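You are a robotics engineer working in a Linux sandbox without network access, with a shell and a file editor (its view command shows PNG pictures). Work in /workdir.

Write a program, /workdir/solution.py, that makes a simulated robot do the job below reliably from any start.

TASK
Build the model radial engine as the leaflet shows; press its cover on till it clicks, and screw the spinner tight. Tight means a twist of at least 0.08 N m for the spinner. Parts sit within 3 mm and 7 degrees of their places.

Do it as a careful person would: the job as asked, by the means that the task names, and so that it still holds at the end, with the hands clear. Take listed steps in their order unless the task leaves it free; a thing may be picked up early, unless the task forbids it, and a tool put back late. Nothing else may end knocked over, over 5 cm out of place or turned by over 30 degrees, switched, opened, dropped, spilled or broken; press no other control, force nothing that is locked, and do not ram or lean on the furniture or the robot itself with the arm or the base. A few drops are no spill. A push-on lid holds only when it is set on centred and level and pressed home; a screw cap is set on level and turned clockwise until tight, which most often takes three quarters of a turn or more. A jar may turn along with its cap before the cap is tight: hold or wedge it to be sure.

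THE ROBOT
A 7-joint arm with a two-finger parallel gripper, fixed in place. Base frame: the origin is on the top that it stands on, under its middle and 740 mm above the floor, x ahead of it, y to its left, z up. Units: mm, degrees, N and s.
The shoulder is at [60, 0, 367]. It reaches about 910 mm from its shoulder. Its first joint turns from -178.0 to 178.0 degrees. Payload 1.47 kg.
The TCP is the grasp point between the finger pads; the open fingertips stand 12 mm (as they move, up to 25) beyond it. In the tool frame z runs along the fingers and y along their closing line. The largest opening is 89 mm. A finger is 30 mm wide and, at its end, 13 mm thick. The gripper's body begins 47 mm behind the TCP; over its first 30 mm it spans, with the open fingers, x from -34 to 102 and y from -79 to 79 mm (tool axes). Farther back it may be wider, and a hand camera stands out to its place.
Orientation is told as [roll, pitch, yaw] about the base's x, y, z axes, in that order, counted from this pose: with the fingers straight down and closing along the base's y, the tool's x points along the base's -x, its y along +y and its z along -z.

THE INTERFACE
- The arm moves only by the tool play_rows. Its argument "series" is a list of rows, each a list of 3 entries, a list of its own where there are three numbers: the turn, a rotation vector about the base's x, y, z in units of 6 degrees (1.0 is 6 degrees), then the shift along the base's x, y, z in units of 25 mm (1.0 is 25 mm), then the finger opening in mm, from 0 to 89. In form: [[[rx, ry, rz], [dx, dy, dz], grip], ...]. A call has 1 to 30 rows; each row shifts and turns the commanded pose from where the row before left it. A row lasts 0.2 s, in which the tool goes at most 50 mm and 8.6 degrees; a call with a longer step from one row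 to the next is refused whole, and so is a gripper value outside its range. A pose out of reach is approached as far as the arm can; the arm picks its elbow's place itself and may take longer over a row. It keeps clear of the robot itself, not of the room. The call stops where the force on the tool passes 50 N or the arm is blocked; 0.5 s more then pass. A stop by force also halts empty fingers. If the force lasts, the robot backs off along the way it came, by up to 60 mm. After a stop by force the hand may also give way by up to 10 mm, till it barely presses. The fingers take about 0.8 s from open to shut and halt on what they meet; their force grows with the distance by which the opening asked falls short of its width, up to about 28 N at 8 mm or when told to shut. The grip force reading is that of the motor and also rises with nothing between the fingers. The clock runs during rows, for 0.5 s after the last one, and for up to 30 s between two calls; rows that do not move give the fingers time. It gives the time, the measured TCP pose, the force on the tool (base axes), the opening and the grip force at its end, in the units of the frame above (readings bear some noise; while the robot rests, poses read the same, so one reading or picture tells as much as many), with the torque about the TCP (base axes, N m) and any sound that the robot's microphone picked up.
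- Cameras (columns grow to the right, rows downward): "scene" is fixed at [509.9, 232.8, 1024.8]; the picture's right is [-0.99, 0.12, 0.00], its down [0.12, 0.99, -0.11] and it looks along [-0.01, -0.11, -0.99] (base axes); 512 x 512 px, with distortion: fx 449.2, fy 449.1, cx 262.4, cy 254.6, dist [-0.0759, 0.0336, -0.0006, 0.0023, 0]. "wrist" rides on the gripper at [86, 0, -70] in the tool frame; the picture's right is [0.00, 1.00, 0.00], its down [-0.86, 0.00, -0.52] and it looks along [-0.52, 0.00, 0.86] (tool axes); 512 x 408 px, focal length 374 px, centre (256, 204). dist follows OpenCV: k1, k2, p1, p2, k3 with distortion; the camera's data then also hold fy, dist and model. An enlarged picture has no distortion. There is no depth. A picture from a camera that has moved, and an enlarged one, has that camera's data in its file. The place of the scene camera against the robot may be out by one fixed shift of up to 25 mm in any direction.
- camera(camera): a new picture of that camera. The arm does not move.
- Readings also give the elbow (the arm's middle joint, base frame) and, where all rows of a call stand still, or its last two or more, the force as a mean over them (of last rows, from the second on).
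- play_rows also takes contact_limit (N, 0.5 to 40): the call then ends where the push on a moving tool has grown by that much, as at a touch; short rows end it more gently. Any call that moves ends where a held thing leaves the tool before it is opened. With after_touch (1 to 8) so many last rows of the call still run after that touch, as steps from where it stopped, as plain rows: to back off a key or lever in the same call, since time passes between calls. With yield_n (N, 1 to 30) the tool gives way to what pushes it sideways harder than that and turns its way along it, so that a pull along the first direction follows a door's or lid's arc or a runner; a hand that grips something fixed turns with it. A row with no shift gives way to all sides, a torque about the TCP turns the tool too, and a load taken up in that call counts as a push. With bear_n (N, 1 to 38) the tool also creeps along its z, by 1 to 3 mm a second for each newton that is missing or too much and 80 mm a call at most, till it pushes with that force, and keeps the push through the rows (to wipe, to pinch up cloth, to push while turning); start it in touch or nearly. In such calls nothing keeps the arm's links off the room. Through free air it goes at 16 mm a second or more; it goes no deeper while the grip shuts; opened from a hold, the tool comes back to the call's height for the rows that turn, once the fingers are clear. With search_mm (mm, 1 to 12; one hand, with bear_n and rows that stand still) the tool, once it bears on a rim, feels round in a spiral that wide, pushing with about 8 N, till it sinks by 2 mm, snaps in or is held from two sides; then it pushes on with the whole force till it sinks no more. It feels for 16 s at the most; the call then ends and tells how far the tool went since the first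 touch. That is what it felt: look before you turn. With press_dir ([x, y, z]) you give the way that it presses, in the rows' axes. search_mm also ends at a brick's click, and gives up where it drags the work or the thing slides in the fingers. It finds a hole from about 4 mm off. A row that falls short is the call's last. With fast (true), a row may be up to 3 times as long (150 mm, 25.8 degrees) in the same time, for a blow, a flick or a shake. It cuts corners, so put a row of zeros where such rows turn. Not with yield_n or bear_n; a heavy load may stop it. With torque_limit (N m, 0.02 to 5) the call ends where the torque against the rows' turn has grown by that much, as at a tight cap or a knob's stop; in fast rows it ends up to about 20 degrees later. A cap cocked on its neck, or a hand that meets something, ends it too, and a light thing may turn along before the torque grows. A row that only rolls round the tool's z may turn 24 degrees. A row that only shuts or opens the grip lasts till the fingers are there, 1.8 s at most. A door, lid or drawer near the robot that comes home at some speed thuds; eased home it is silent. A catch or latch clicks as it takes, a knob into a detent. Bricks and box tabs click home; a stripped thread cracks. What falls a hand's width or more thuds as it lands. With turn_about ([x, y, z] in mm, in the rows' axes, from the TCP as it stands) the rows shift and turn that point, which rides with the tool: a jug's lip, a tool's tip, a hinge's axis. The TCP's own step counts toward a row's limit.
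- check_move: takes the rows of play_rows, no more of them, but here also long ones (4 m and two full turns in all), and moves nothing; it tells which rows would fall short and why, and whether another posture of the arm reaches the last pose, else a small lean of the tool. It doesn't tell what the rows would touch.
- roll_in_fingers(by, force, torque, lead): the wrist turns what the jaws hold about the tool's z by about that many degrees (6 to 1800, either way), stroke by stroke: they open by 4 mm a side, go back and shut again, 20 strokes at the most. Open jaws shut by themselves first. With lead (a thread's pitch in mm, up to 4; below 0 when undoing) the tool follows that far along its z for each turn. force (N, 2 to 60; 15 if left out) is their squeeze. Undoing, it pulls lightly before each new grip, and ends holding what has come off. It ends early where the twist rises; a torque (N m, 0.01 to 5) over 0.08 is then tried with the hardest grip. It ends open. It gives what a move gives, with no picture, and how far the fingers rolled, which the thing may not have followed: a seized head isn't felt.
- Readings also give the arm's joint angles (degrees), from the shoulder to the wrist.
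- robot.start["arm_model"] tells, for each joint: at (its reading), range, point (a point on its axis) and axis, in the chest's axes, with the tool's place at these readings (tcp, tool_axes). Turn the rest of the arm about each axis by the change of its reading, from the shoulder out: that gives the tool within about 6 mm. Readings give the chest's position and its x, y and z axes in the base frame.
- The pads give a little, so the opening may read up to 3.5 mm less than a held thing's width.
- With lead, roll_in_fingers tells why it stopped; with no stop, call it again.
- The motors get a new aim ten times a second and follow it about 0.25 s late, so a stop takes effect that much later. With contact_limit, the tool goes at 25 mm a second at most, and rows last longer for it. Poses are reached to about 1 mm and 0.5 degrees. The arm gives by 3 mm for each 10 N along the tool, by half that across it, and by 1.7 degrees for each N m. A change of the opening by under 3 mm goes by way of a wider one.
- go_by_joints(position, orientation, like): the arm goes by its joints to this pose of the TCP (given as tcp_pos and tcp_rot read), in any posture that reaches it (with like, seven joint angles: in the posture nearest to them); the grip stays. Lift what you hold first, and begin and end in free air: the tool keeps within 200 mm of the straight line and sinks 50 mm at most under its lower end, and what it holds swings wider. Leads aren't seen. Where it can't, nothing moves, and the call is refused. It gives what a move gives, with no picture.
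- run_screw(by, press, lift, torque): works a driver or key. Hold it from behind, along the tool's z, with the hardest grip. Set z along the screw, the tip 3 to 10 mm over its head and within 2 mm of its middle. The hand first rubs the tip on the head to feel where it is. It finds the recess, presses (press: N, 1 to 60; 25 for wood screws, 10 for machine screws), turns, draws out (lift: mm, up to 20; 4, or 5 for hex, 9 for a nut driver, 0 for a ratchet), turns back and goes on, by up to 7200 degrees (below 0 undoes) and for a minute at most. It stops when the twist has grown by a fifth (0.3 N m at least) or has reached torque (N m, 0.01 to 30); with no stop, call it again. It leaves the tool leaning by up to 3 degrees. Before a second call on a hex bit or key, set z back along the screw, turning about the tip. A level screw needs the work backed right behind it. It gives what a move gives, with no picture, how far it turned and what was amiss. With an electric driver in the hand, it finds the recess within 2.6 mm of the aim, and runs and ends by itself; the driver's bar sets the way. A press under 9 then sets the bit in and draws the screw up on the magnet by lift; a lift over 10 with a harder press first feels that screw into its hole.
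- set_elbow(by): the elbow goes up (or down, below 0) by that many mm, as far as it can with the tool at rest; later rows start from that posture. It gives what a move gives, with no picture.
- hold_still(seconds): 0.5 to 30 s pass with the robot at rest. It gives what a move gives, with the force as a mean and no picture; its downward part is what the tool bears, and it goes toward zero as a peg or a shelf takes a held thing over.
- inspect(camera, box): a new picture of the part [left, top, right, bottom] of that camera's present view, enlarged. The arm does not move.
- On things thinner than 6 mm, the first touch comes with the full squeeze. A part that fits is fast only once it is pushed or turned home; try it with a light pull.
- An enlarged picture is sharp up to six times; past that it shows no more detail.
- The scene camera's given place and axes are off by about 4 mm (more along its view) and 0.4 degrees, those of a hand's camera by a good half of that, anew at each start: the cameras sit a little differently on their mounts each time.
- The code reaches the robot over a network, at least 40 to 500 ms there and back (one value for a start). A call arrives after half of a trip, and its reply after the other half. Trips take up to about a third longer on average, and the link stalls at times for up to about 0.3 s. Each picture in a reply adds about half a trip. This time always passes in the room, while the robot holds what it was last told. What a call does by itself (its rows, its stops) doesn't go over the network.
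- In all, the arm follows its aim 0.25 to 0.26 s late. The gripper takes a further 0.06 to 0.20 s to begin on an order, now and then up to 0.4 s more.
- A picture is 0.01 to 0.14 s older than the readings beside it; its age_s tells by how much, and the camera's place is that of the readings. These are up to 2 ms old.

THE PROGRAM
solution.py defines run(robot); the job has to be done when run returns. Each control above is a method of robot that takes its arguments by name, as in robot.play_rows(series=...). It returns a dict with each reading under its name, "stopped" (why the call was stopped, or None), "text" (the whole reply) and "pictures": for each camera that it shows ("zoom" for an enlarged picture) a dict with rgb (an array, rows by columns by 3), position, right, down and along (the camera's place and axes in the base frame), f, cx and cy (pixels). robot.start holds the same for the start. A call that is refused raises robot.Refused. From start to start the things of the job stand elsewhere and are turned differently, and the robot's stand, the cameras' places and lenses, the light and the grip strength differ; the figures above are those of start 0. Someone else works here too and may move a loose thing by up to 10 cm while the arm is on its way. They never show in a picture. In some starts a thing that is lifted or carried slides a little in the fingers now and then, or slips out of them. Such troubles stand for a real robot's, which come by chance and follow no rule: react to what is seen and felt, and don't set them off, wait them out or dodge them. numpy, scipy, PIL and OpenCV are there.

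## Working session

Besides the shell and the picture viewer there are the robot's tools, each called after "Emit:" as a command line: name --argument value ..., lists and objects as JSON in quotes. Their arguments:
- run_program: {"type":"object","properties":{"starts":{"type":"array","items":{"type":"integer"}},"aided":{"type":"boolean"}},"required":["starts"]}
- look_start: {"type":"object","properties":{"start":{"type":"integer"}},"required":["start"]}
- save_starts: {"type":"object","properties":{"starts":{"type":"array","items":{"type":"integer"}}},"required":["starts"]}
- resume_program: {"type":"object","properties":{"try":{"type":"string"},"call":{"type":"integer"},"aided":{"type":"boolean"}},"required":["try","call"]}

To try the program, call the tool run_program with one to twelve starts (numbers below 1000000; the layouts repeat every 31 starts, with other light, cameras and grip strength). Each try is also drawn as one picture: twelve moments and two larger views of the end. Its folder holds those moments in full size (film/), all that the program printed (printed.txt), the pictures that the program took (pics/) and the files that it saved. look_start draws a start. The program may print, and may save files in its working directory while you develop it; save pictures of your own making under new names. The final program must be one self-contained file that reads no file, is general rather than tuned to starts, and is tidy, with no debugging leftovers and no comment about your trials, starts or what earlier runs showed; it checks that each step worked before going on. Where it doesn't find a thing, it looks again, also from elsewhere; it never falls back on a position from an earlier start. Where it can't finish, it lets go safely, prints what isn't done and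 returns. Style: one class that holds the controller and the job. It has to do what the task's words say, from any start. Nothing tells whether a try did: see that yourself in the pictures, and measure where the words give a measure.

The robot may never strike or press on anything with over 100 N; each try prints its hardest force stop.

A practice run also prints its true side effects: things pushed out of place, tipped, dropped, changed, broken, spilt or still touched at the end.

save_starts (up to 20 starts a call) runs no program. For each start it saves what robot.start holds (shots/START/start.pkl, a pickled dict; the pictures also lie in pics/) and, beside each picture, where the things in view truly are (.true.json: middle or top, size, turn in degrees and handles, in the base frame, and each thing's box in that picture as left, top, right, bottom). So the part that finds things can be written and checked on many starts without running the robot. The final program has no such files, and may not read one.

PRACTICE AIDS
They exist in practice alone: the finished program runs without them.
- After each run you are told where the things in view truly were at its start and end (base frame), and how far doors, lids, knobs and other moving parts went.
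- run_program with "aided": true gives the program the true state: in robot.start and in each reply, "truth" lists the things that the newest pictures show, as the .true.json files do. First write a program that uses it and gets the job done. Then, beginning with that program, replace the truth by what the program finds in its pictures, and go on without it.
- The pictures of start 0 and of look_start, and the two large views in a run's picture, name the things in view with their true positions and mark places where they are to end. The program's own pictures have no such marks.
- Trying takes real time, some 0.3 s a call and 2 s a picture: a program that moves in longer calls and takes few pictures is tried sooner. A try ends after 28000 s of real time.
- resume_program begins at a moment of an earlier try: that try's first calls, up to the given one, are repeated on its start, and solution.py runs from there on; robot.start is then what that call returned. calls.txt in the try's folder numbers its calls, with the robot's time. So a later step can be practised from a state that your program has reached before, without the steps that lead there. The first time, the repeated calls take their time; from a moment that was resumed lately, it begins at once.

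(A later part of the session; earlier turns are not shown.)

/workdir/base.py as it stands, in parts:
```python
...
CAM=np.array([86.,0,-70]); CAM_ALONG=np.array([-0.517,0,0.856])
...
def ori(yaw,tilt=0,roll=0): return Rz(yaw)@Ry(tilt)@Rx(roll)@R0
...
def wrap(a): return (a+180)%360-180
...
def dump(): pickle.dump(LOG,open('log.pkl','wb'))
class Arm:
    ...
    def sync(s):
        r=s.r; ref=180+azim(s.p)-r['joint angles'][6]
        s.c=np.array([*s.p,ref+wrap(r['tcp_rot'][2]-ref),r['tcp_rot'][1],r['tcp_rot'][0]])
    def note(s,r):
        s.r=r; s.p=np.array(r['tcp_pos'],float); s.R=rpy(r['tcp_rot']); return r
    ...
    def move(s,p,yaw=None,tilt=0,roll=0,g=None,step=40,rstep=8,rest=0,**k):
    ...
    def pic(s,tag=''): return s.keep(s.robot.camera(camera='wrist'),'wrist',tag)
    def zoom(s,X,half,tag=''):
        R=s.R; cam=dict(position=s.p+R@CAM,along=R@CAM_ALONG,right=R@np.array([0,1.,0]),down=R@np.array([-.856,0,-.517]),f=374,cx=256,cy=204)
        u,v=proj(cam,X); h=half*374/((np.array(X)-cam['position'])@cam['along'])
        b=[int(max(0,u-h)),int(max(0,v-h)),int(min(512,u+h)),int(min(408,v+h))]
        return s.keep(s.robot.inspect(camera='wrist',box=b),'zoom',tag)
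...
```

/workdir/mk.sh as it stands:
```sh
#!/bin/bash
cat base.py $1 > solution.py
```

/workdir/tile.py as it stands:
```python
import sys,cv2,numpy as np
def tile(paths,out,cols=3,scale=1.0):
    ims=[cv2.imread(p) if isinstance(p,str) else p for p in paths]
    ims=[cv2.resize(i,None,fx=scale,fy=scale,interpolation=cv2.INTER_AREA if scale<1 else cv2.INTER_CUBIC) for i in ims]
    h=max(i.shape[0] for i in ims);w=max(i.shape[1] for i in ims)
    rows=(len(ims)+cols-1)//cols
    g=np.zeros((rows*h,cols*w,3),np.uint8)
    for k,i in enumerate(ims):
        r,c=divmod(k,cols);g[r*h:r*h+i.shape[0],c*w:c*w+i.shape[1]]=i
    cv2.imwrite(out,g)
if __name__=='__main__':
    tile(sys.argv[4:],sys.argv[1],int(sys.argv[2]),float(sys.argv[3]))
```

```bash
cd /workdir; python3 - <<'E'
import pickle,numpy as np
np.set_printoptions(precision=2,suppress=True,linewidth=150)
o=pickle.load(open('runs/006_start7/out.pkl','rb'))
for t,c,p,r,j,e in o: print(t,c[:3]-[476,85,180],p-[476,85,180],r,j)
E
grep held runs/006_start7/printed.txt | cut -c60-
```

```text
step01 [0.25 0.   0.  ] [ 0.7  1.7 -1.3] [0.0, -0.1, -179.8] [-13.0, 6.5, 24.6, 137.1, -4.5, 37.1, 14.9]
step01 [0.5 0.  0. ] [ 1.6  1.  -0.1] [0.0, -0.1, -179.8] [-13.0, 6.5, 24.5, 136.9, -4.5, 37.4, 14.8]
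step01 [0.75 0.   0.  ] [ 1.6  1.  -0.1] [0.0, -0.1, -179.8] [-13.0, 6.5, 24.5, 136.9, -4.5, 37.4, 14.8]
step01 [1. 0. 0.] [1.6 1.3 0.8] [0.0, -0.1, -179.8] [-13.0, 6.4, 24.6, 136.9, -4.4, 37.5, 14.7]
step01 [1.25 0.   0.  ] [1.3 0.1 0.8] [0.0, -0.1, -179.8] [-13.1, 6.3, 24.5, 137.0, -4.3, 37.5, 14.6]
step01 [1.5 0.  0. ] [1.3 0.2 0.8] [0.0, -0.1, -179.8] [-13.1, 6.3, 24.5, 137.0, -4.3, 37.5, 14.6]
step01 [1.75 0.   0.  ] [1.3 0.2 0.8] [0.0, -0.1, -179.8] [-13.1, 6.3, 24.5, 137.0, -4.3, 37.5, 14.6]
step01 [2. 0. 0.] [ 2.3 -0.3  0.6] [0.0, -0.1, -179.8] [-13.1, 6.4, 24.5, 136.8, -4.4, 37.5, 14.6]
step01 [2.25 0.   0.  ] [ 2.3 -0.2  0.6] [0.0, -0.1, -179.8] [-13.1, 6.4, 24.5, 136.8, -4.4, 37.5, 14.6]
step01 [2.5 0.  0. ] [ 2.3 -0.2  0.6] [0.0, -0.1, -179.8] [-13.1, 6.4, 24.5, 136.8, -4.4, 37.5, 14.6]
step01 [2.75 0.   0.  ] [ 3.1 -0.8  0.8] [0.0, -0.1, -179.8] [-13.1, 6.6, 24.4, 136.7, -4.5, 37.6, 14.5]
step01 [3. 0. 0.] [ 3.1 -0.7  0.9] [0.0, -0.1, -179.8] [-13.1, 6.6, 24.4, 136.7, -4.5, 37.6, 14.5]
step0-1 [2.75 0.   0.  ] [ 2.2 -0.3  1.6] [0.1, -0.1, -179.8] [-13.1, 6.3, 24.5, 136.8, -4.3, 37.7, 14.5]
step0-1 [2.5 0.  0. ] [ 2.2 -0.3  1.6] [0.0, -0.1, -179.8] [-13.1, 6.3, 24.5, 136.8, -4.3, 37.7, 14.5]
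step0-1 [2.25 0.   0.  ] [ 2.2 -0.3  1.6] [0.0, -0.1, -179.8] [-13.1, 6.3, 24.5, 136.8, -4.3, 37.7, 14.5]
step0-1 [2. 0. 0.] [ 2.2 -0.3  1.6] [0.0, -0.1, -179.8] [-13.1, 6.3, 24.5, 136.8, -4.3, 37.7, 14.5]
step0-1 [1.75 0.   0.  ] [ 2.2 -0.3  1.6] [0.0, -0.1, -179.8] [-13.1, 6.3, 24.5, 136.8, -4.3, 37.7, 14.5]
step0-1 [1.5 0.  0. ] [ 2.2 -0.3  1.6] [0.0, -0.1, -179.8] [-13.1, 6.3, 24.5, 136.8, -4.3, 37.7, 14.5]
step0-1 [1.25 0.   0.  ] [1.4 0.1 1.5] [0.0, -0.1, -179.8] [-13.1, 6.2, 24.5, 137.0, -4.2, 37.6, 14.5]
step0-1 [1. 0. 0.] [1.4 0.  1.5] [0.0, -0.1, -179.8] [-13.1, 6.2, 24.5, 137.0, -4.2, 37.6, 14.5]
step0-1 [0.75 0.   0.  ] [1.4 0.  1.5] [0.0, -0.1, -179.8] [-13.1, 6.2, 24.5, 137.0, -4.2, 37.6, 14.5]
step0-1 [0.5 0.  0. ] [1.4 0.  1.5] [0.0, -0.1, -179.8] [-13.1, 6.2, 24.5, 137.0, -4.2, 37.6, 14.5]
step0-1 [0.25 0.   0.  ] [1.4 0.  1.5] [0.0, -0.1, -179.8] [-13.1, 6.2, 24.5, 137.0, -4.2, 37.6, 14.5]
step0-1 [0. 0. 0.] [1.4 0.  1.5] [0.0, -0.1, -179.8] [-13.1, 6.2, 24.5, 137.0, -4.2, 37.6, 14.5]
step11 [0.   0.25 0.  ] [0.3 0.9 0.5] [0.1, -0.1, -179.8] [-13.0, 6.2, 24.5, 137.2, -4.3, 37.4, 14.6]
step11 [0.  0.5 0. ] [1.2 0.1 0.5] [0.0, -0.1, -179.8] [-13.0, 6.3, 24.5, 137.0, -4.3, 37.5, 14.6]
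step11 [0.   0.75 0.  ] [1.4 0.3 1.7] [0.0, -0.1, -179.8] [-13.1, 6.2, 24.5, 136.9, -4.2, 37.6, 14.5]
step11 [0. 1. 0.] [0.5 0.4 1.5] [0.1, -0.1, -179.8] [-13.0, 6.0, 24.5, 137.1, -4.2, 37.6, 14.5]
step11 [0.   1.25 0.  ] [0.5 0.4 1.5] [0.0, -0.1, -179.8] [-13.0, 6.0, 24.5, 137.1, -4.2, 37.6, 14.5]
step11 [0.  1.5 0. ] [0.5 0.4 1.5] [0.0, -0.1, -179.8] [-13.0, 6.0, 24.5, 137.1, -4.2, 37.6, 14.5]
step11 [0.   1.75 0.  ] [0.9 1.7 1.6] [0.1, -0.1, -179.8] [-12.9, 6.2, 24.6, 137.0, -4.2, 37.6, 14.7]
step11 [0. 2. 0.] [0.9 1.6 1.6] [0.0, -0.1, -179.8] [-12.9, 6.2, 24.6, 137.0, -4.2, 37.6, 14.7]
step11 [0.   2.25 0.  ] [0.9 1.6 1.6] [0.0, -0.1, -179.8] [-12.9, 6.2, 24.6, 137.0, -4.2, 37.6, 14.7]
step11 [0.  2.5 0. ] [0.9 1.6 1.6] [0.0, -0.1, -179.8] [-12.9, 6.2, 24.6, 137.0, -4.2, 37.6, 14.7]
step11 [0.   2.75 0.  ] [0.9 1.6 1.6] [0.0, -0.1, -179.8] [-12.9, 6.2, 24.6, 137.0, -4.2, 37.6, 14.7]
step11 [0. 3. 0.] [0.9 1.6 1.6] [0.0, -0.1, -179.8] [-12.9, 6.2, 24.6, 137.0, -4.2, 37.6, 14.7]
step1-1 [0.   2.75 0.  ] [0.9 1.6 1.6] [0.0, -0.1, -179.8] [-12.9, 6.2, 24.6, 137.0, -4.2, 37.6, 14.7]
step1-1 [0.  2.5 0. ] [1.  1.7 0.5] [0.0, -0.1, -179.8] [-12.9, 6.3, 24.5, 137.0, -4.4, 37.4, 14.8]
step1-1 [0.   2.25 0.  ] [1.  1.7 0.6] [0.0, -0.1, -179.8] [-12.9, 6.3, 24.5, 137.0, -4.4, 37.4, 14.8]
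step1-1 [0. 2. 0.] [1.  1.7 0.6] [0.0, -0.1, -179.8] [-12.9, 6.3, 24.5, 137.0, -4.4, 37.4, 14.8]
step1-1 [0.   1.75 0.  ] [1.  1.7 0.6] [0.0, -0.1, -179.8] [-12.9, 6.3, 24.5, 137.0, -4.4, 37.4, 14.8]
step1-1 [0.  1.5 0. ] [1.  1.7 0.6] [0.0, -0.1, -179.8] [-12.9, 6.3, 24.5, 137.0, -4.4, 37.4, 14.8]
step1-1 [0.   1.25 0.  ] [0.2 0.6 1.2] [0.0, -0.1, -179.8] [-13.0, 6.1, 24.5, 137.1, -4.2, 37.6, 14.5]
step1-1 [0. 1. 0.] [0.3 0.6 1.2] [0.0, -0.1, -179.8] [-13.0, 6.1, 24.5, 137.1, -4.2, 37.6, 14.5]
step1-1 [0.   0.75 0.  ] [0.6 0.5 0.4] [0.0, -0.1, -179.8] [-13.0, 6.2, 24.5, 137.1, -4.3, 37.4, 14.6]
step1-1 [0.  0.5 0. ] [0.6 0.5 0.4] [0.0, -0.1, -179.8] [-13.0, 6.2, 24.5, 137.1, -4.3, 37.4, 14.6]
step1-1 [0.   0.25 0.  ] [ 0.3 -0.2  1.4] [0.0, -0.1, -179.8] [-13.1, 6.0, 24.5, 137.2, -4.1, 37.5, 14.4]
step1-1 [0. 0. 0.] [ 0.3 -0.1  1.4] [0.0, -0.1, -179.8] [-13.1, 6.0, 24.5, 137.2, -4.1, 37.5, 14.4]
step21 [0.   0.   0.25] [0.7 0.8 1.7] [0.0, -0.1, -179.8] [-13.0, 6.1, 24.5, 137.1, -4.2, 37.6, 14.5]
step21 [0.  0.  0.5] [ 0.2 -0.6  2.3] [0.1, -0.1, -179.8] [-13.1, 5.8, 24.5, 137.2, -4.0, 37.7, 14.3]
step21 [0.   0.   0.75] [ 0.3 -0.5  2.3] [0.0, -0.1, -179.8] [-13.1, 5.8, 24.5, 137.2, -4.0, 37.7, 14.3]
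step21 [0. 0. 1.] [ 0.2 -0.3  1.2] [0.0, -0.1, -179.8] [-13.0, 6.0, 24.4, 137.2, -4.1, 37.5, 14.4]
step21 [0.   0.   1.25] [ 0.3 -0.3  1.2] [0.0, -0.1, -179.8] [-13.0, 6.0, 24.4, 137.2, -4.1, 37.5, 14.4]
step21 [0.  0.  1.5] [0.9 0.7 2.3] [0.1, -0.1, -179.8] [-13.0, 6.0, 24.5, 137.0, -4.1, 37.7, 14.5]
step21 [0.   0.   1.75] [0.9 0.6 2.3] [0.0, -0.1, -179.8] [-13.0, 6.0, 24.5, 137.1, -4.1, 37.7, 14.5]
step21 [0. 0. 2.] [0.9 0.6 2.3] [0.0, -0.1, -179.8] [-13.0, 6.0, 24.5, 137.1, -4.1, 37.7, 14.5]
step21 [0.   0.   2.25] [0.9 0.6 2.3] [0.0, -0.1, -179.8] [-13.0, 6.0, 24.5, 137.1, -4.1, 37.7, 14.5]
step21 [0.  0.  2.5] [0.6 0.6 3.3] [0.1, -0.1, -179.8] [-13.0, 5.8, 24.5, 137.0, -4.0, 37.9, 14.4]
step21 [0.   0.   2.75] [0.6 0.6 3.2] [0.0, -0.1, -179.8] [-13.0, 5.8, 24.5, 137.0, -4.0, 37.9, 14.4]
step21 [0. 0. 3.] [0.6 0.6 3.2] [0.0, -0.1, -179.8] [-13.0, 5.8, 24.5, 137.0, -4.0, 37.9, 14.4]
step2-1 [0.   0.   2.75] [0.6 0.6 3.2] [0.0, -0.1, -179.8] [-13.0, 5.8, 24.5, 137.0, -4.0, 37.9, 14.4]
step2-1 [0.  0.  2.5] [0.6 0.6 3.2] [0.0, -0.1, -179.8] [-13.0, 5.8, 24.5, 137.0, -4.0, 37.9, 14.4]
step2-1 [0.   0.   2.25] [0.6 0.5 2.2] [0.0, -0.1, -179.8] [-13.0, 6.0, 24.5, 137.1, -4.1, 37.7, 14.5]
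step2-1 [0. 0. 2.] [ 0.3 -0.2  2.2] [0.0, -0.1, -179.8] [-13.0, 5.9, 24.4, 137.2, -4.0, 37.7, 14.3]
step2-1 [0.   0.   1.75] [ 0.3 -0.1  2.2] [0.0, -0.1, -179.8] [-13.0, 5.9, 24.4, 137.2, -4.0, 37.7, 14.3]
step2-1 [0.  0.  1.5] [ 0.3 -0.1  2.2] [0.0, -0.1, -179.8] [-13.0, 5.9, 24.4, 137.2, -4.0, 37.7, 14.3]
step2-1 [0.   0.   1.25] [ 0.4 -0.6  1.3] [0.0, -0.1, -179.8] [-13.0, 6.0, 24.4, 137.2, -4.1, 37.5, 14.4]
step2-1 [0. 0. 1.] [ 0.4 -0.6  1.4] [0.0, -0.1, -179.8] [-13.0, 6.0, 24.4, 137.2, -4.1, 37.5, 14.4]
step2-1 [0.   0.   0.75] [ 0.4 -0.6  1.4] [0.0, -0.1, -179.8] [-13.0, 6.0, 24.4, 137.2, -4.1, 37.5, 14.4]
step2-1 [0.  0.  0.5] [ 0.4 -0.6  1.4] [0.0, -0.1, -179.8] [-13.0, 6.0, 24.4, 137.2, -4.1, 37.5, 14.4]
step2-1 [0.   0.   0.25] [0.8 0.6 1.3] [0.0, -0.1, -179.8] [-12.9, 6.1, 24.4, 137.1, -4.2, 37.5, 14.6]
step2-1 [0. 0. 0.] [ 0.4 -0.3  1.2] [0.0, -0.1, -179.8] [-13.0, 6.0, 24.4, 137.2, -4.1, 37.5, 14.4]
updown [0. 0. 0.] [0.4 1.1 0.8] [0.0, -0.1, -179.8] [-12.7, 6.1, 24.3, 137.1, -4.2, 37.5, 14.6]
updown [0. 0. 0.] [1.2 0.1 0.3] [0.0, -0.1, -179.8] [-12.6, 6.3, 24.0, 137.0, -4.3, 37.4, 14.5]
updown [0. 0. 0.] [ 0.8 -0.1 -0.1] [0.0, -0.1, -179.8] [-12.5, 6.3, 23.9, 137.1, -4.2, 37.3, 14.4]
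updown [0. 0. 0.] [ 0.7 -0.3  0.9] [0.0, -0.1, -179.8] [-12.3, 6.0, 23.7, 137.2, -4.0, 37.5, 14.3]
updown [0. 0. 0.] [ 0.  -0.7  2.4] [0.0, -0.1, -179.8] [-12.2, 5.8, 23.6, 137.2, -3.8, 37.7, 14.1]
updown [0. 0. 0.] [1.5 1.1 1. ] [0.0, -0.1, -179.8] [-11.9, 6.3, 23.5, 136.9, -4.1, 37.6, 14.5]
hold [0. 0. 0.] [1.4 1.  1.1] [0.0, -0.1, -179.8] [-11.9, 6.2, 23.5, 136.9, -4.1, 37.6, 14.5]
hold [0. 0. 0.] [1.4 1.  1.1] [0.0, -0.1, -179.8] [-11.9, 6.2, 23.5, 136.9, -4.1, 37.6, 14.5]
hold [0. 0. 0.] [1.4 1.  1.1] [0.0, -0.1, -179.8] [-11.9, 6.2, 23.5, 136.9, -4.1, 37.6, 14.5]
hold [0. 0. 0.] [1.4 1.  1.2] [0.0, -0.1, -179.8] [-11.9, 6.2, 23.5, 136.9, -4.1, 37.6, 14.5]
down [ 0.  0. -2.] [-0.3 -0.1 -1.2] [0.1, -0.1, -179.8] [-12.0, 6.3, 23.4, 137.4, -4.2, 37.1, 14.4]
down [ 0.  0. -4.] [ 0.  -0.1 -3.1] [0.0, -0.1, -179.8] [-11.9, 6.6, 23.3, 137.4, -4.4, 36.8, 14.6]
down [ 0.  0. -6.] [ 1.1 -0.4 -5.1] [0.0, -0.1, -179.9] [-11.9, 7.0, 23.2, 137.3, -4.7, 36.4, 14.8]
down [ 0.  0. -8.] [ 0.7 -0.1 -7.2] [0.1, -0.1, -179.8] [-11.8, 7.3, 23.2, 137.4, -4.9, 36.1, 15.0]
down [  0.   0. -10.] [ 1.  -0.2 -8.7] [0.1, -0.1, -179.8] [-11.8, 7.5, 23.1, 137.4, -5.1, 35.9, 15.1]
down [  0.   0. -12.] [  0.8  -0.2 -10.8] [0.1, -0.1, -179.8] [-11.7, 7.9, 23.0, 137.5, -5.3, 35.5, 15.3]
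down [  0.   0. -14.] [  0.    0.3 -13.3] [0.1, -0.2, -179.8] [-11.6, 8.2, 23.0, 137.7, -5.6, 35.1, 15.5]
down [  0.   0. -16.] [  0.4   0.4 -15.7] [0.0, -0.1, -179.8] [-11.6, 8.6, 22.9, 137.7, -5.9, 34.7, 15.7]
down [  0.   0. -18.] [  0.5   0.5 -17.1] [0.0, -0.1, -179.8] [-11.5, 8.8, 22.8, 137.7, -6.1, 34.5, 15.9]
down [  0.   0. -20.] [  1.    0.6 -19.4] [0.0, -0.1, -179.8] [-11.4, 9.2, 22.7, 137.6, -6.4, 34.1, 16.1]
down [  0.   0. -22.] [  0.4  -0.6 -21.5] [0.1, -0.1, -179.8] [-11.5, 9.4, 22.6, 137.8, -6.6, 33.8, 16.1]
down [  0.   0. -24.] [  0.7  -0.3 -22.8] [0.1, -0.1, -179.9] [-11.4, 9.7, 22.5, 137.8, -6.8, 33.6, 16.3]
os [570.6, -0.1, 28.0] [0.3, 0.2, 89.8] F [-0.9, -0.6, 0.1] T [0.0, -0.01, 0.02] w 88.8 0.0
os [570.7, -0.7, 35.0] [-0.4, 0.0, 90.2] F [-0.2, 0.9, 0.8] T [-0.04, 0.04, 0.01] w 70.1 0.1
os [569.6, 0.1, 33.2] [0.1, -0.2, 89.6] F [-1.0, 0.7, 1.4] T [0.0, 0.0, -0.01] w 50.1 0.0
os [569.9, 0.4, 34.9] [0.0, 0.2, 90.2] F [-0.2, 0.7, 0.0] T [0.01, 0.03, 0.0] w 29.9 0.0
os [569.6, -0.1, 35.4] [-0.1, -0.2, 89.7] F [0.6, 0.0, 0.1] T [-0.01, 0.01, 0.0] w 20.2 0.0
os [569.8, -0.1, 35.1] [0.1, 0.2, 90.2] F [-0.4, -0.3, 1.0] T [0.01, 0.01, -0.02] w 10.1 0.0
os [570.4, 0.2, 34.7] [0.2, -0.3, 89.9] F [-0.4, 0.4, 0.6] T [-0.04, -0.02, 0.0] w 0.0 22.5
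```

```bash
cd /workdir
cat > e1.py <<'E'
def run(robot):
    a=Arm(robot)
    a.move([450,0,300],180)
    def go(X,d,yaw,tilt):
        R=ori(yaw,tilt); p=np.array(X,float)-R@CAM_ALONG*d-R@CAM
        if abs(wrap(yaw-a.c[3]))>30 or np.linalg.norm(p-a.p)>100:
            a.move([a.c[0],a.c[1],190],None,0); a.move([p[0],p[1],190],yaw,0)
        a.move(p,yaw,tilt,rest=2)
        if np.linalg.norm(a.p-p)>4: print('short',X,yaw,tilt); a.sync()
    C=[476,85,55]
    for d,yaw,tilt in [(230,180,31),(200,180,0),(200,270,-10),(200,90,-10),(200,135,-25),(170,225,10),(320,120,20),(200,45,10),(200,330,10)]:
        go(C,d,yaw,tilt); a.zoom(C,60,'case'); a.pic('casewide')
    go(C,200,180,10)
    for i in range(8):
        a.move(a.c[:3]+[0.6*(-1)**i,0,0],None,10,rest=1); a.zoom(C,50,'jit')
    for n,X,h,ys in [('cyl',[334,112,21],35,[(180,31),(90,-10),(135,-25),(270,0),(330,-10)]),('ign',[454,209,15],60,[(180,31),(90,-10),(250,0),(170,-25)]),('exh',[682,-31,16],72,[(180,31),(300,0),(60,-10),(120,-20)]),('cover',[754,148,21],42,[(60,5),(330,-10),(30,-25),(180,45)]),('housing',[670,163,22],36,[(180,31),(60,-10),(30,-28),(300,-10)]),('spinner',[613,-114,24],22,[(180,31),(270,-10),(300,-28),(220,-10)]),('hub',[476,-65,19],22,[(180,31),(270,-10),(200,-25)]),('prop',[280,-87,16],105,[(270,25),(270,-20),(190,0)]),('prophub',[280,-87,16],30,[(190,0),(250,-20)]),('sg',[584,114,15],16,[(180,31),(90,-10),(30,-20)]),('lg',[602,235,5],16,[(180,31),(240,-10),(300,-20)])]:
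        for yaw,tilt in ys:
            go(X,230,yaw,tilt); a.zoom(X,h,n)
    for g in [89,70,50,30,20,10,0]:
        a.move([500,0,200],180,g=g,rest=5); a.pic('fingers')
    t=a.r['t']; a.note(robot.go_by_joints(position=[500,0,150],orientation=[0,0,180],like=[0,0,0,130,0,40,0])); print(a.r['text'],a.r['t']-t)
    t=a.r['t']; a.note(robot.go_by_joints(position=[500,0,151],orientation=[0,0,180],like=[0,0,0,130,0,40,0])); print(a.r['text'],a.r['t']-t)
    dump()
E
./mk.sh e1.py; python3 - <<'E'
import pickle
L=pickle.load(open('/workdir/runs/004_start7/log.pkl','rb'))
print({t['name']:t for l in L if l['truth'] for t in l['truth'] if t['name'] in('spinner','crankcase cover') or 'case' in t['name'] or 'stand' in t['name']}, {t['name'] for l in L if l['truth'] for t in l['truth']})
E
```

```text
{} {'hub plate', 'propeller', 'gear housing', 'exhaust ring', 'large gear', 'small gear', 'finned cylinder', 'ignition ring'}
```

Emit:
run_program --starts '[7]'

```text
start 7: the program ran to its end; ended at 422 s after 231 calls; force stops 0; side effects: none; picture: runs/007_start7/film.png
truly, at the start (base frame, mm): exhaust ring middle [682.0, -31.0, 16.0], turned 179.0 degrees; finned cylinder middle [154.0, 76.0, 11.0], turned 78.0 degrees; finned cylinder middle [334.0, 112.0, 21.0], turned -180.0 degrees; finned cylinder middle [615.0, 158.0, 21.0], turned 91.0 degrees; finned cylinder middle [368.0, -33.0, 21.0], turned -117.0 degrees; finned cylinder middle [332.0, 186.0, 21.0], turned -168.0 degrees; finned cylinder middle [150.0, 198.0, 11.0], turned -94.0 degrees; finned cylinder middle [177.0, -24.0, 21.0], turned 157.0 degrees; ignition ring middle [454.0, 209.0, 15.0], turned -51.0 degrees; large gear middle [602.0, 235.0, 5.0], turned 174.0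 degrees; small gear middle [698.0, -101.0, 15.0], turned -64.0 degrees; small gear middle [810.0, -74.0, 5.0], turned 37.0 degrees; small gear middle [584.0, 114.0, 15.0], turned -87.0 degrees; gear housing middle [670.0, 163.0, 22.0], turned 180.0 degrees; propeller middle [280.0, -87.0, 16.0], turned 180.0 degrees; hub plate middle [476.0, -65.0, 19.0], turned 180.0 degrees
truly, at the end (base frame, mm): exhaust ring middle [682.0, -31.0, 16.0], turned 179.0 degrees; finned cylinder middle [154.0, 76.0, 11.0], turned 78.0 degrees; finned cylinder middle [334.0, 112.0, 21.0], turned -180.0 degrees; finned cylinder middle [615.0, 158.0, 21.0], turned 91.0 degrees; finned cylinder middle [368.0, -33.0, 21.0], turned -117.0 degrees; finned cylinder middle [332.0, 186.0, 21.0], turned -168.0 degrees; finned cylinder middle [150.0, 198.0, 11.0], turned -94.0 degrees; finned cylinder middle [177.0, -24.0, 21.0], turned 157.0 degrees; ignition ring middle [454.0, 209.0, 15.0], turned -51.0 degrees; large gear middle [602.0, 235.0, 5.0], turned 174.0 degrees; small gear middle [698.0, -101.0, 15.0], turned -64.0 degrees; small gear middle [810.0, -74.0, 5.0], turned 37.0 degrees; small gear middle [584.0, 114.0, 15.0], turned -87.0 degrees; gear housing middle [670.0, 163.0, 22.0], turned 180.0 degrees; propeller middle [280.0, -87.0, 16.0], turned 180.0 degrees; hub plate middle [476.0, -65.0, 19.0], turned 180.0 degrees
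short [334, 112, 21] 180 31
short [754, 148, 21] 30 -25
short [670, 163, 22] 300 -10
t: 420.8
tcp_pos: [500.7, -0.2, 150.5]
tcp_rot: [0.0, -0.3, 179.8]
ft_force: [-0.3, 0.0, -0.3]
wrist_torque: [-0.02, -0.01, -0.01]
width: 0.0
gripper_force: 23.0
joint angles: [1.3, 12.3, -1.3, 134.6, 0.5, 33.4, -0.2]
elbow: [175.3, 0.4, 640.3]
chest position: [-0.1, -0.1, 367.0]
chest axes: [[1.0, 0.0, 0.0], [0.0, 1.0, 0.0], [0.0, 0.0, 1.0]] 2.900000000000034
t: 421.9
tcp_pos: [500.8, -0.0, 151.7]
tcp_rot: [0.0, -0.2, 179.8]
ft_force: [-0.3, -0.1, -0.4]
wrist_torque: [0.03, -0.04, 0.0]
width: 0.0
gripper_force: 22.8
joint angles: [1.4, 12.1, -1.4, 134.6, 0.6, 33.5, -0.3]
elbow: [174.6, 3.5, 644.4]
chest position: [-0.1, -0.1, 367.0]
chest axes: [[1.0, 0.0, 0.0], [0.0, 1.0, 0.0], [0.0, 0.0, 1.0]] 1.099999999999966
```

```bash
cd /workdir; python3 - <<'E'
import pickle,numpy as np,cv2
from tile import tile
np.set_printoptions(precision=3,suppress=True,linewidth=150)
L=pickle.load(open('runs/007_start7/log.pkl','rb'))
J=[l for l in L if l['tag']=='jit']
sift=cv2.SIFT_create()
def rect(p,z=50):
    xs=np.arange(-30,30,.2); X=np.stack(np.meshgrid(476+xs,85+xs),-1); X=np.dstack([X,np.full(X.shape[:2],z)])
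    d=X-p['position']; w=d@p['along']; u=p['cx']+p['f']*(d@p['right'])/w; v=p['cy']+p['f']*(d@p['down'])/w
    return cv2.remap(cv2.cvtColor(p['rgb'],cv2.COLOR_RGB2GRAY),u.astype('f'),v.astype('f'),cv2.INTER_LINEAR).astype('f')
r0=rect(J[0]['pic'])
for l in J:
    s,_=cv2.phaseCorrelate(r0,rect(l['pic']),cv2.createHanningWindow(r0.shape,cv2.CV_32F)); print(l['p'],l['pic']['position'],np.array(s)*.2)
tile([l['pic']['rgb'][:,:,::-1] for l in L if l['tag']=='case'],'/tmp/a.png',3,1)
tile([l['pic']['rgb'][:,:,::-1] for l in L if l['tag'] in('cyl','ign')],'/tmp/b.png',3,1)
E
```

```text
[475.5  87.4 158.5] [548.4  88.  242.2] [0. 0.]
[475.5  87.4 158.5] [548.4  88.  242.1] [0.057 0.001]
[476.3  87.  158.4] [549.2  87.7 242.2] [-0.105  0.188]
[475.8  87.2 158.4] [548.8  87.7 242.2] [-0.085  0.133]
[475.9  87.1 158.4] [548.8  87.8 242.1] [0.023 0.162]
[475.9  87.1 158.3] [548.8  87.8 242.2] [-0.013  0.163]
[475.9  87.1 158.3] [548.8  87.8 242.2] [-0.015  0.169]
[475.9  87.1 158.4] [548.8  87.8 242.2] [-0.011  0.188]
```

View /tmp/a.png

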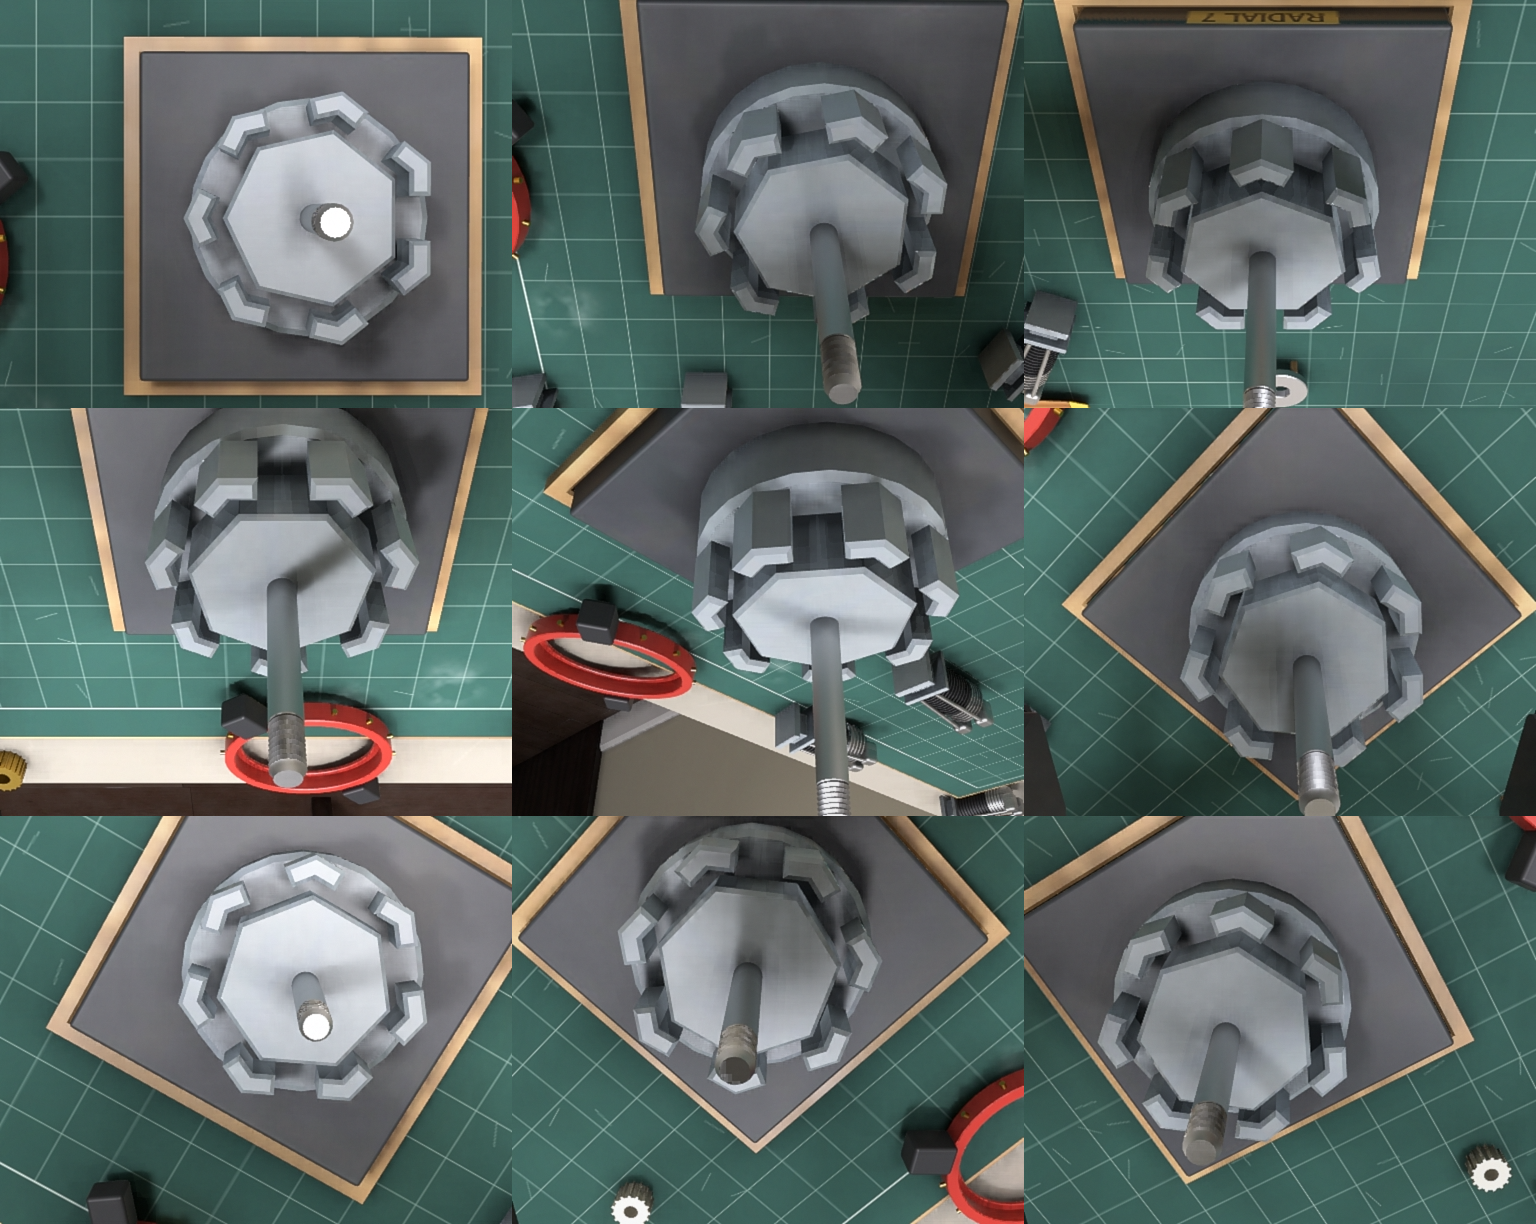

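View /tmp/b.png

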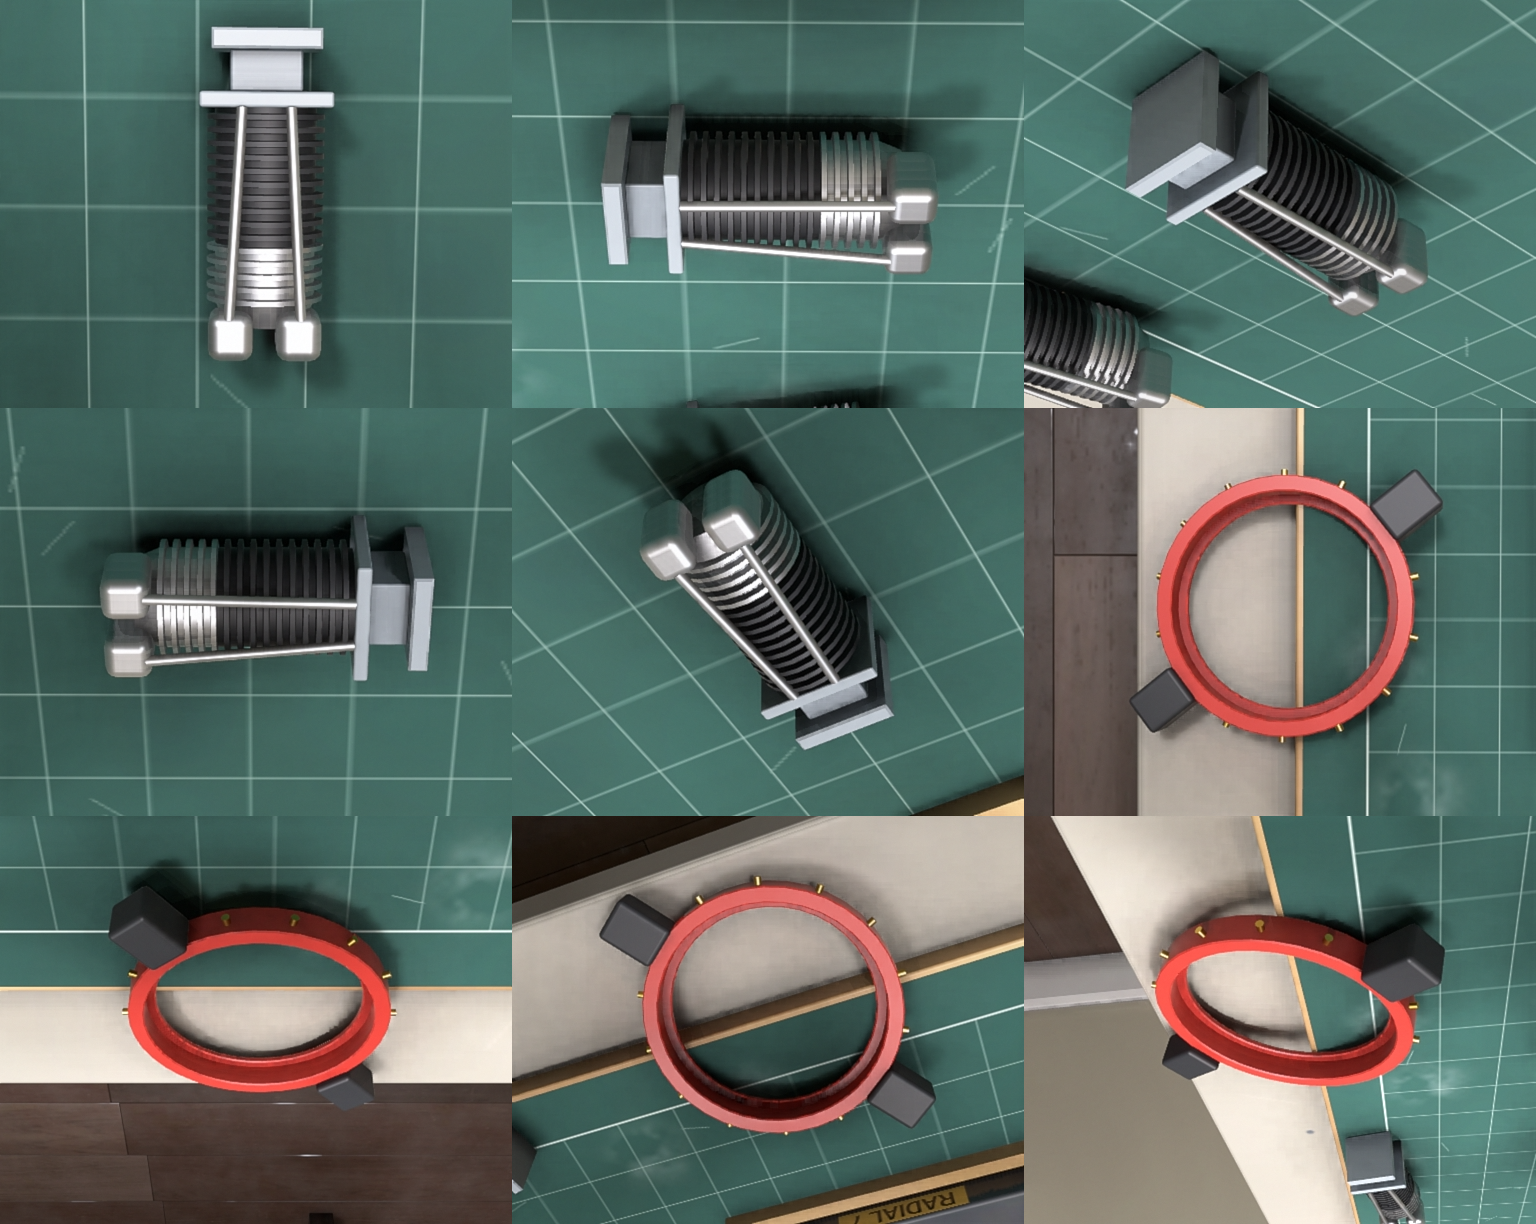

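```bash
cd /workdir; cat > cal0.py <<'E'
import pickle,numpy as np,cv2
from scipy.optimize import least_squares
from scipy.spatial.transform import Rotation as Rot
np.set_printoptions(precision=2,suppress=True,linewidth=150)
L=pickle.load(open('runs/007_start7/log.pkl','rb'))
def cam(p,d):
    A=np.array([p['right'],p['down'],p['along']]); return p['position']+A.T@d[:3], Rot.from_rotvec(d[3:6],degrees=True).as_matrix()@A
def ray(p,uv,d):
    C,A=cam(p,d); uv=np.atleast_2d(uv); r=np.c_[(uv[:,0]-p['cx'])/p['f'],(uv[:,1]-p['cy'])/p['f'],np.ones(len(uv))]@A; return C,r/np.linalg.norm(r,axis=1)[:,None]
def tri(ps,uvs,d):
    M=np.zeros((3,3));b=np.zeros(3);Q=[]
    for p,uv in zip(ps,uvs):
        C,r=ray(p,uv,d);P=np.eye(3)-r.T@r;M+=P;b+=P@C;Q.append((P,C))
    X=np.linalg.solve(M,b);return X,max(np.linalg.norm(P@(X-C)) for P,C in Q)
if __name__=='__main__':
    V=[l['pic'] for l in L if l['tag']=='case']
    o=lambda k,u,v:(u-512*(k%3),v-408*(k//3))
    # shaft tip centres and frame corner
    tip={0:(335,222),1:(843,392),3:(289,777),5:(1320,806),6:(316,1026),7:(734,1069),8:(1199,1152)}
    fr={0:(124,394),6:(47,1027),7:(756,1152),8:(1187,1184),}
    def res(x):
        return np.concatenate([np.cross(ray(V[k],o(k,*uv),x[:6])[1][0],x[6:9]-ray(V[k],o(k,*uv),x[:6])[0]) for k,uv in tip.items()]+[x[:3]/20,x[3:6]/2])
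    s=least_squares(res,[0,0,0,0,0,0,476,85,110]);print(s.x,np.abs(s.fun).max());d=s.x[:6]
    for n,pk in dict(core=[(0,391,254),(3,320,521)],core2=[(0,391,183),(3,245,521)],postout=[(0,429,240),(3,308,488)],postcorner=[(0,430,277),(3,352,486)],postin=[(0,416,242),(3,311,501)],postfoot=[(0,425,240),(3,308,447)],frame=[(0,124,394),(2,1470,0)],plinth=[(0,141,379),(2,1452,26)]).items():
        X,e=tri([V[k] for k,_,_ in pk],[o(*q) for q in pk],d);print(n,X-[476,85,0],round(e,2))
    V=[l['pic'] for l in L if l['tag']=='cyl']
    for n,pk in dict(foot1=[(0,211,28),(1,603,184),(3,433,579)],foot2=[(0,323,28),(1,610,263),(3,428,670)],fl1=[(0,200,91),(1,664,177)],fl2=[(0,200,106),(1,679,177)],footb=[(0,211,49),(1,621,184)],neck=[(0,231,90),(1,663,186)],rock=[(0,230,336),(1,914,205)],rod=[(0,243,108),(1,682,208)]).items():
        X,e=tri([V[k] for k,_,_ in pk[:2]],[o(*q) for q in pk[:2]],d);print(n,X-[334,112,21],round(e,2))
E
python3 cal0.py; python3 - <<'E'
import pickle
from tile import tile
L=pickle.load(open('/workdir/runs/007_start7/log.pkl','rb'))
tile([l['pic']['rgb'][:,:,::-1] for l in L if l['tag'] in('cover','housing','spinner')],'/tmp/a.png',4,.9)
F=[l for l in L if l['tag']=='fingers']
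tile([l['pic']['rgb'][:,:,::-1] for l in L if l['tag'] in('exh','hub','prophub')][1:]+[F[i]['pic']['rgb'][:,:,::-1] for i in (0,1,3,6)],'/tmp/b.png',4,.9)
E
```

```text
[ -0.46   1.78  -5.2    0.1   -0.03  -0.17 470.12  69.19 128.08] 0.3448237185653511
core [-15.85 -38.25  66.88] 0.43
core2 [  3.81 -38.34  66.85] 0.29
postout [-12.04 -48.83  68.55] 0.19
postcorner [-22.63 -49.14  68.26] 0.18
postin [-12.77 -45.14  68.48] 0.02
postfoot [-12.79 -51.23  52.43] 0.13
frame [ -7.55  59.46 120.06] 46.52
plinth [ -6.53  53.76 110.67] 44.28
foot1 [ 30.58   8.59 -13.13] 0.46
foot2 [26.56 -9.16 26.91] 1.54
fl1 [ 19.5   10.76 -17.76] 0.52
fl2 [ 16.7   10.78 -17.79] 0.46
footb [ 27.05   8.58 -13.1 ] 0.63
neck [19.25  4.97 -8.3 ] 0.15
rock [-25.33   5.12  -3.34] 0.62
rod [15.72  2.86  0.17] 0.25
```

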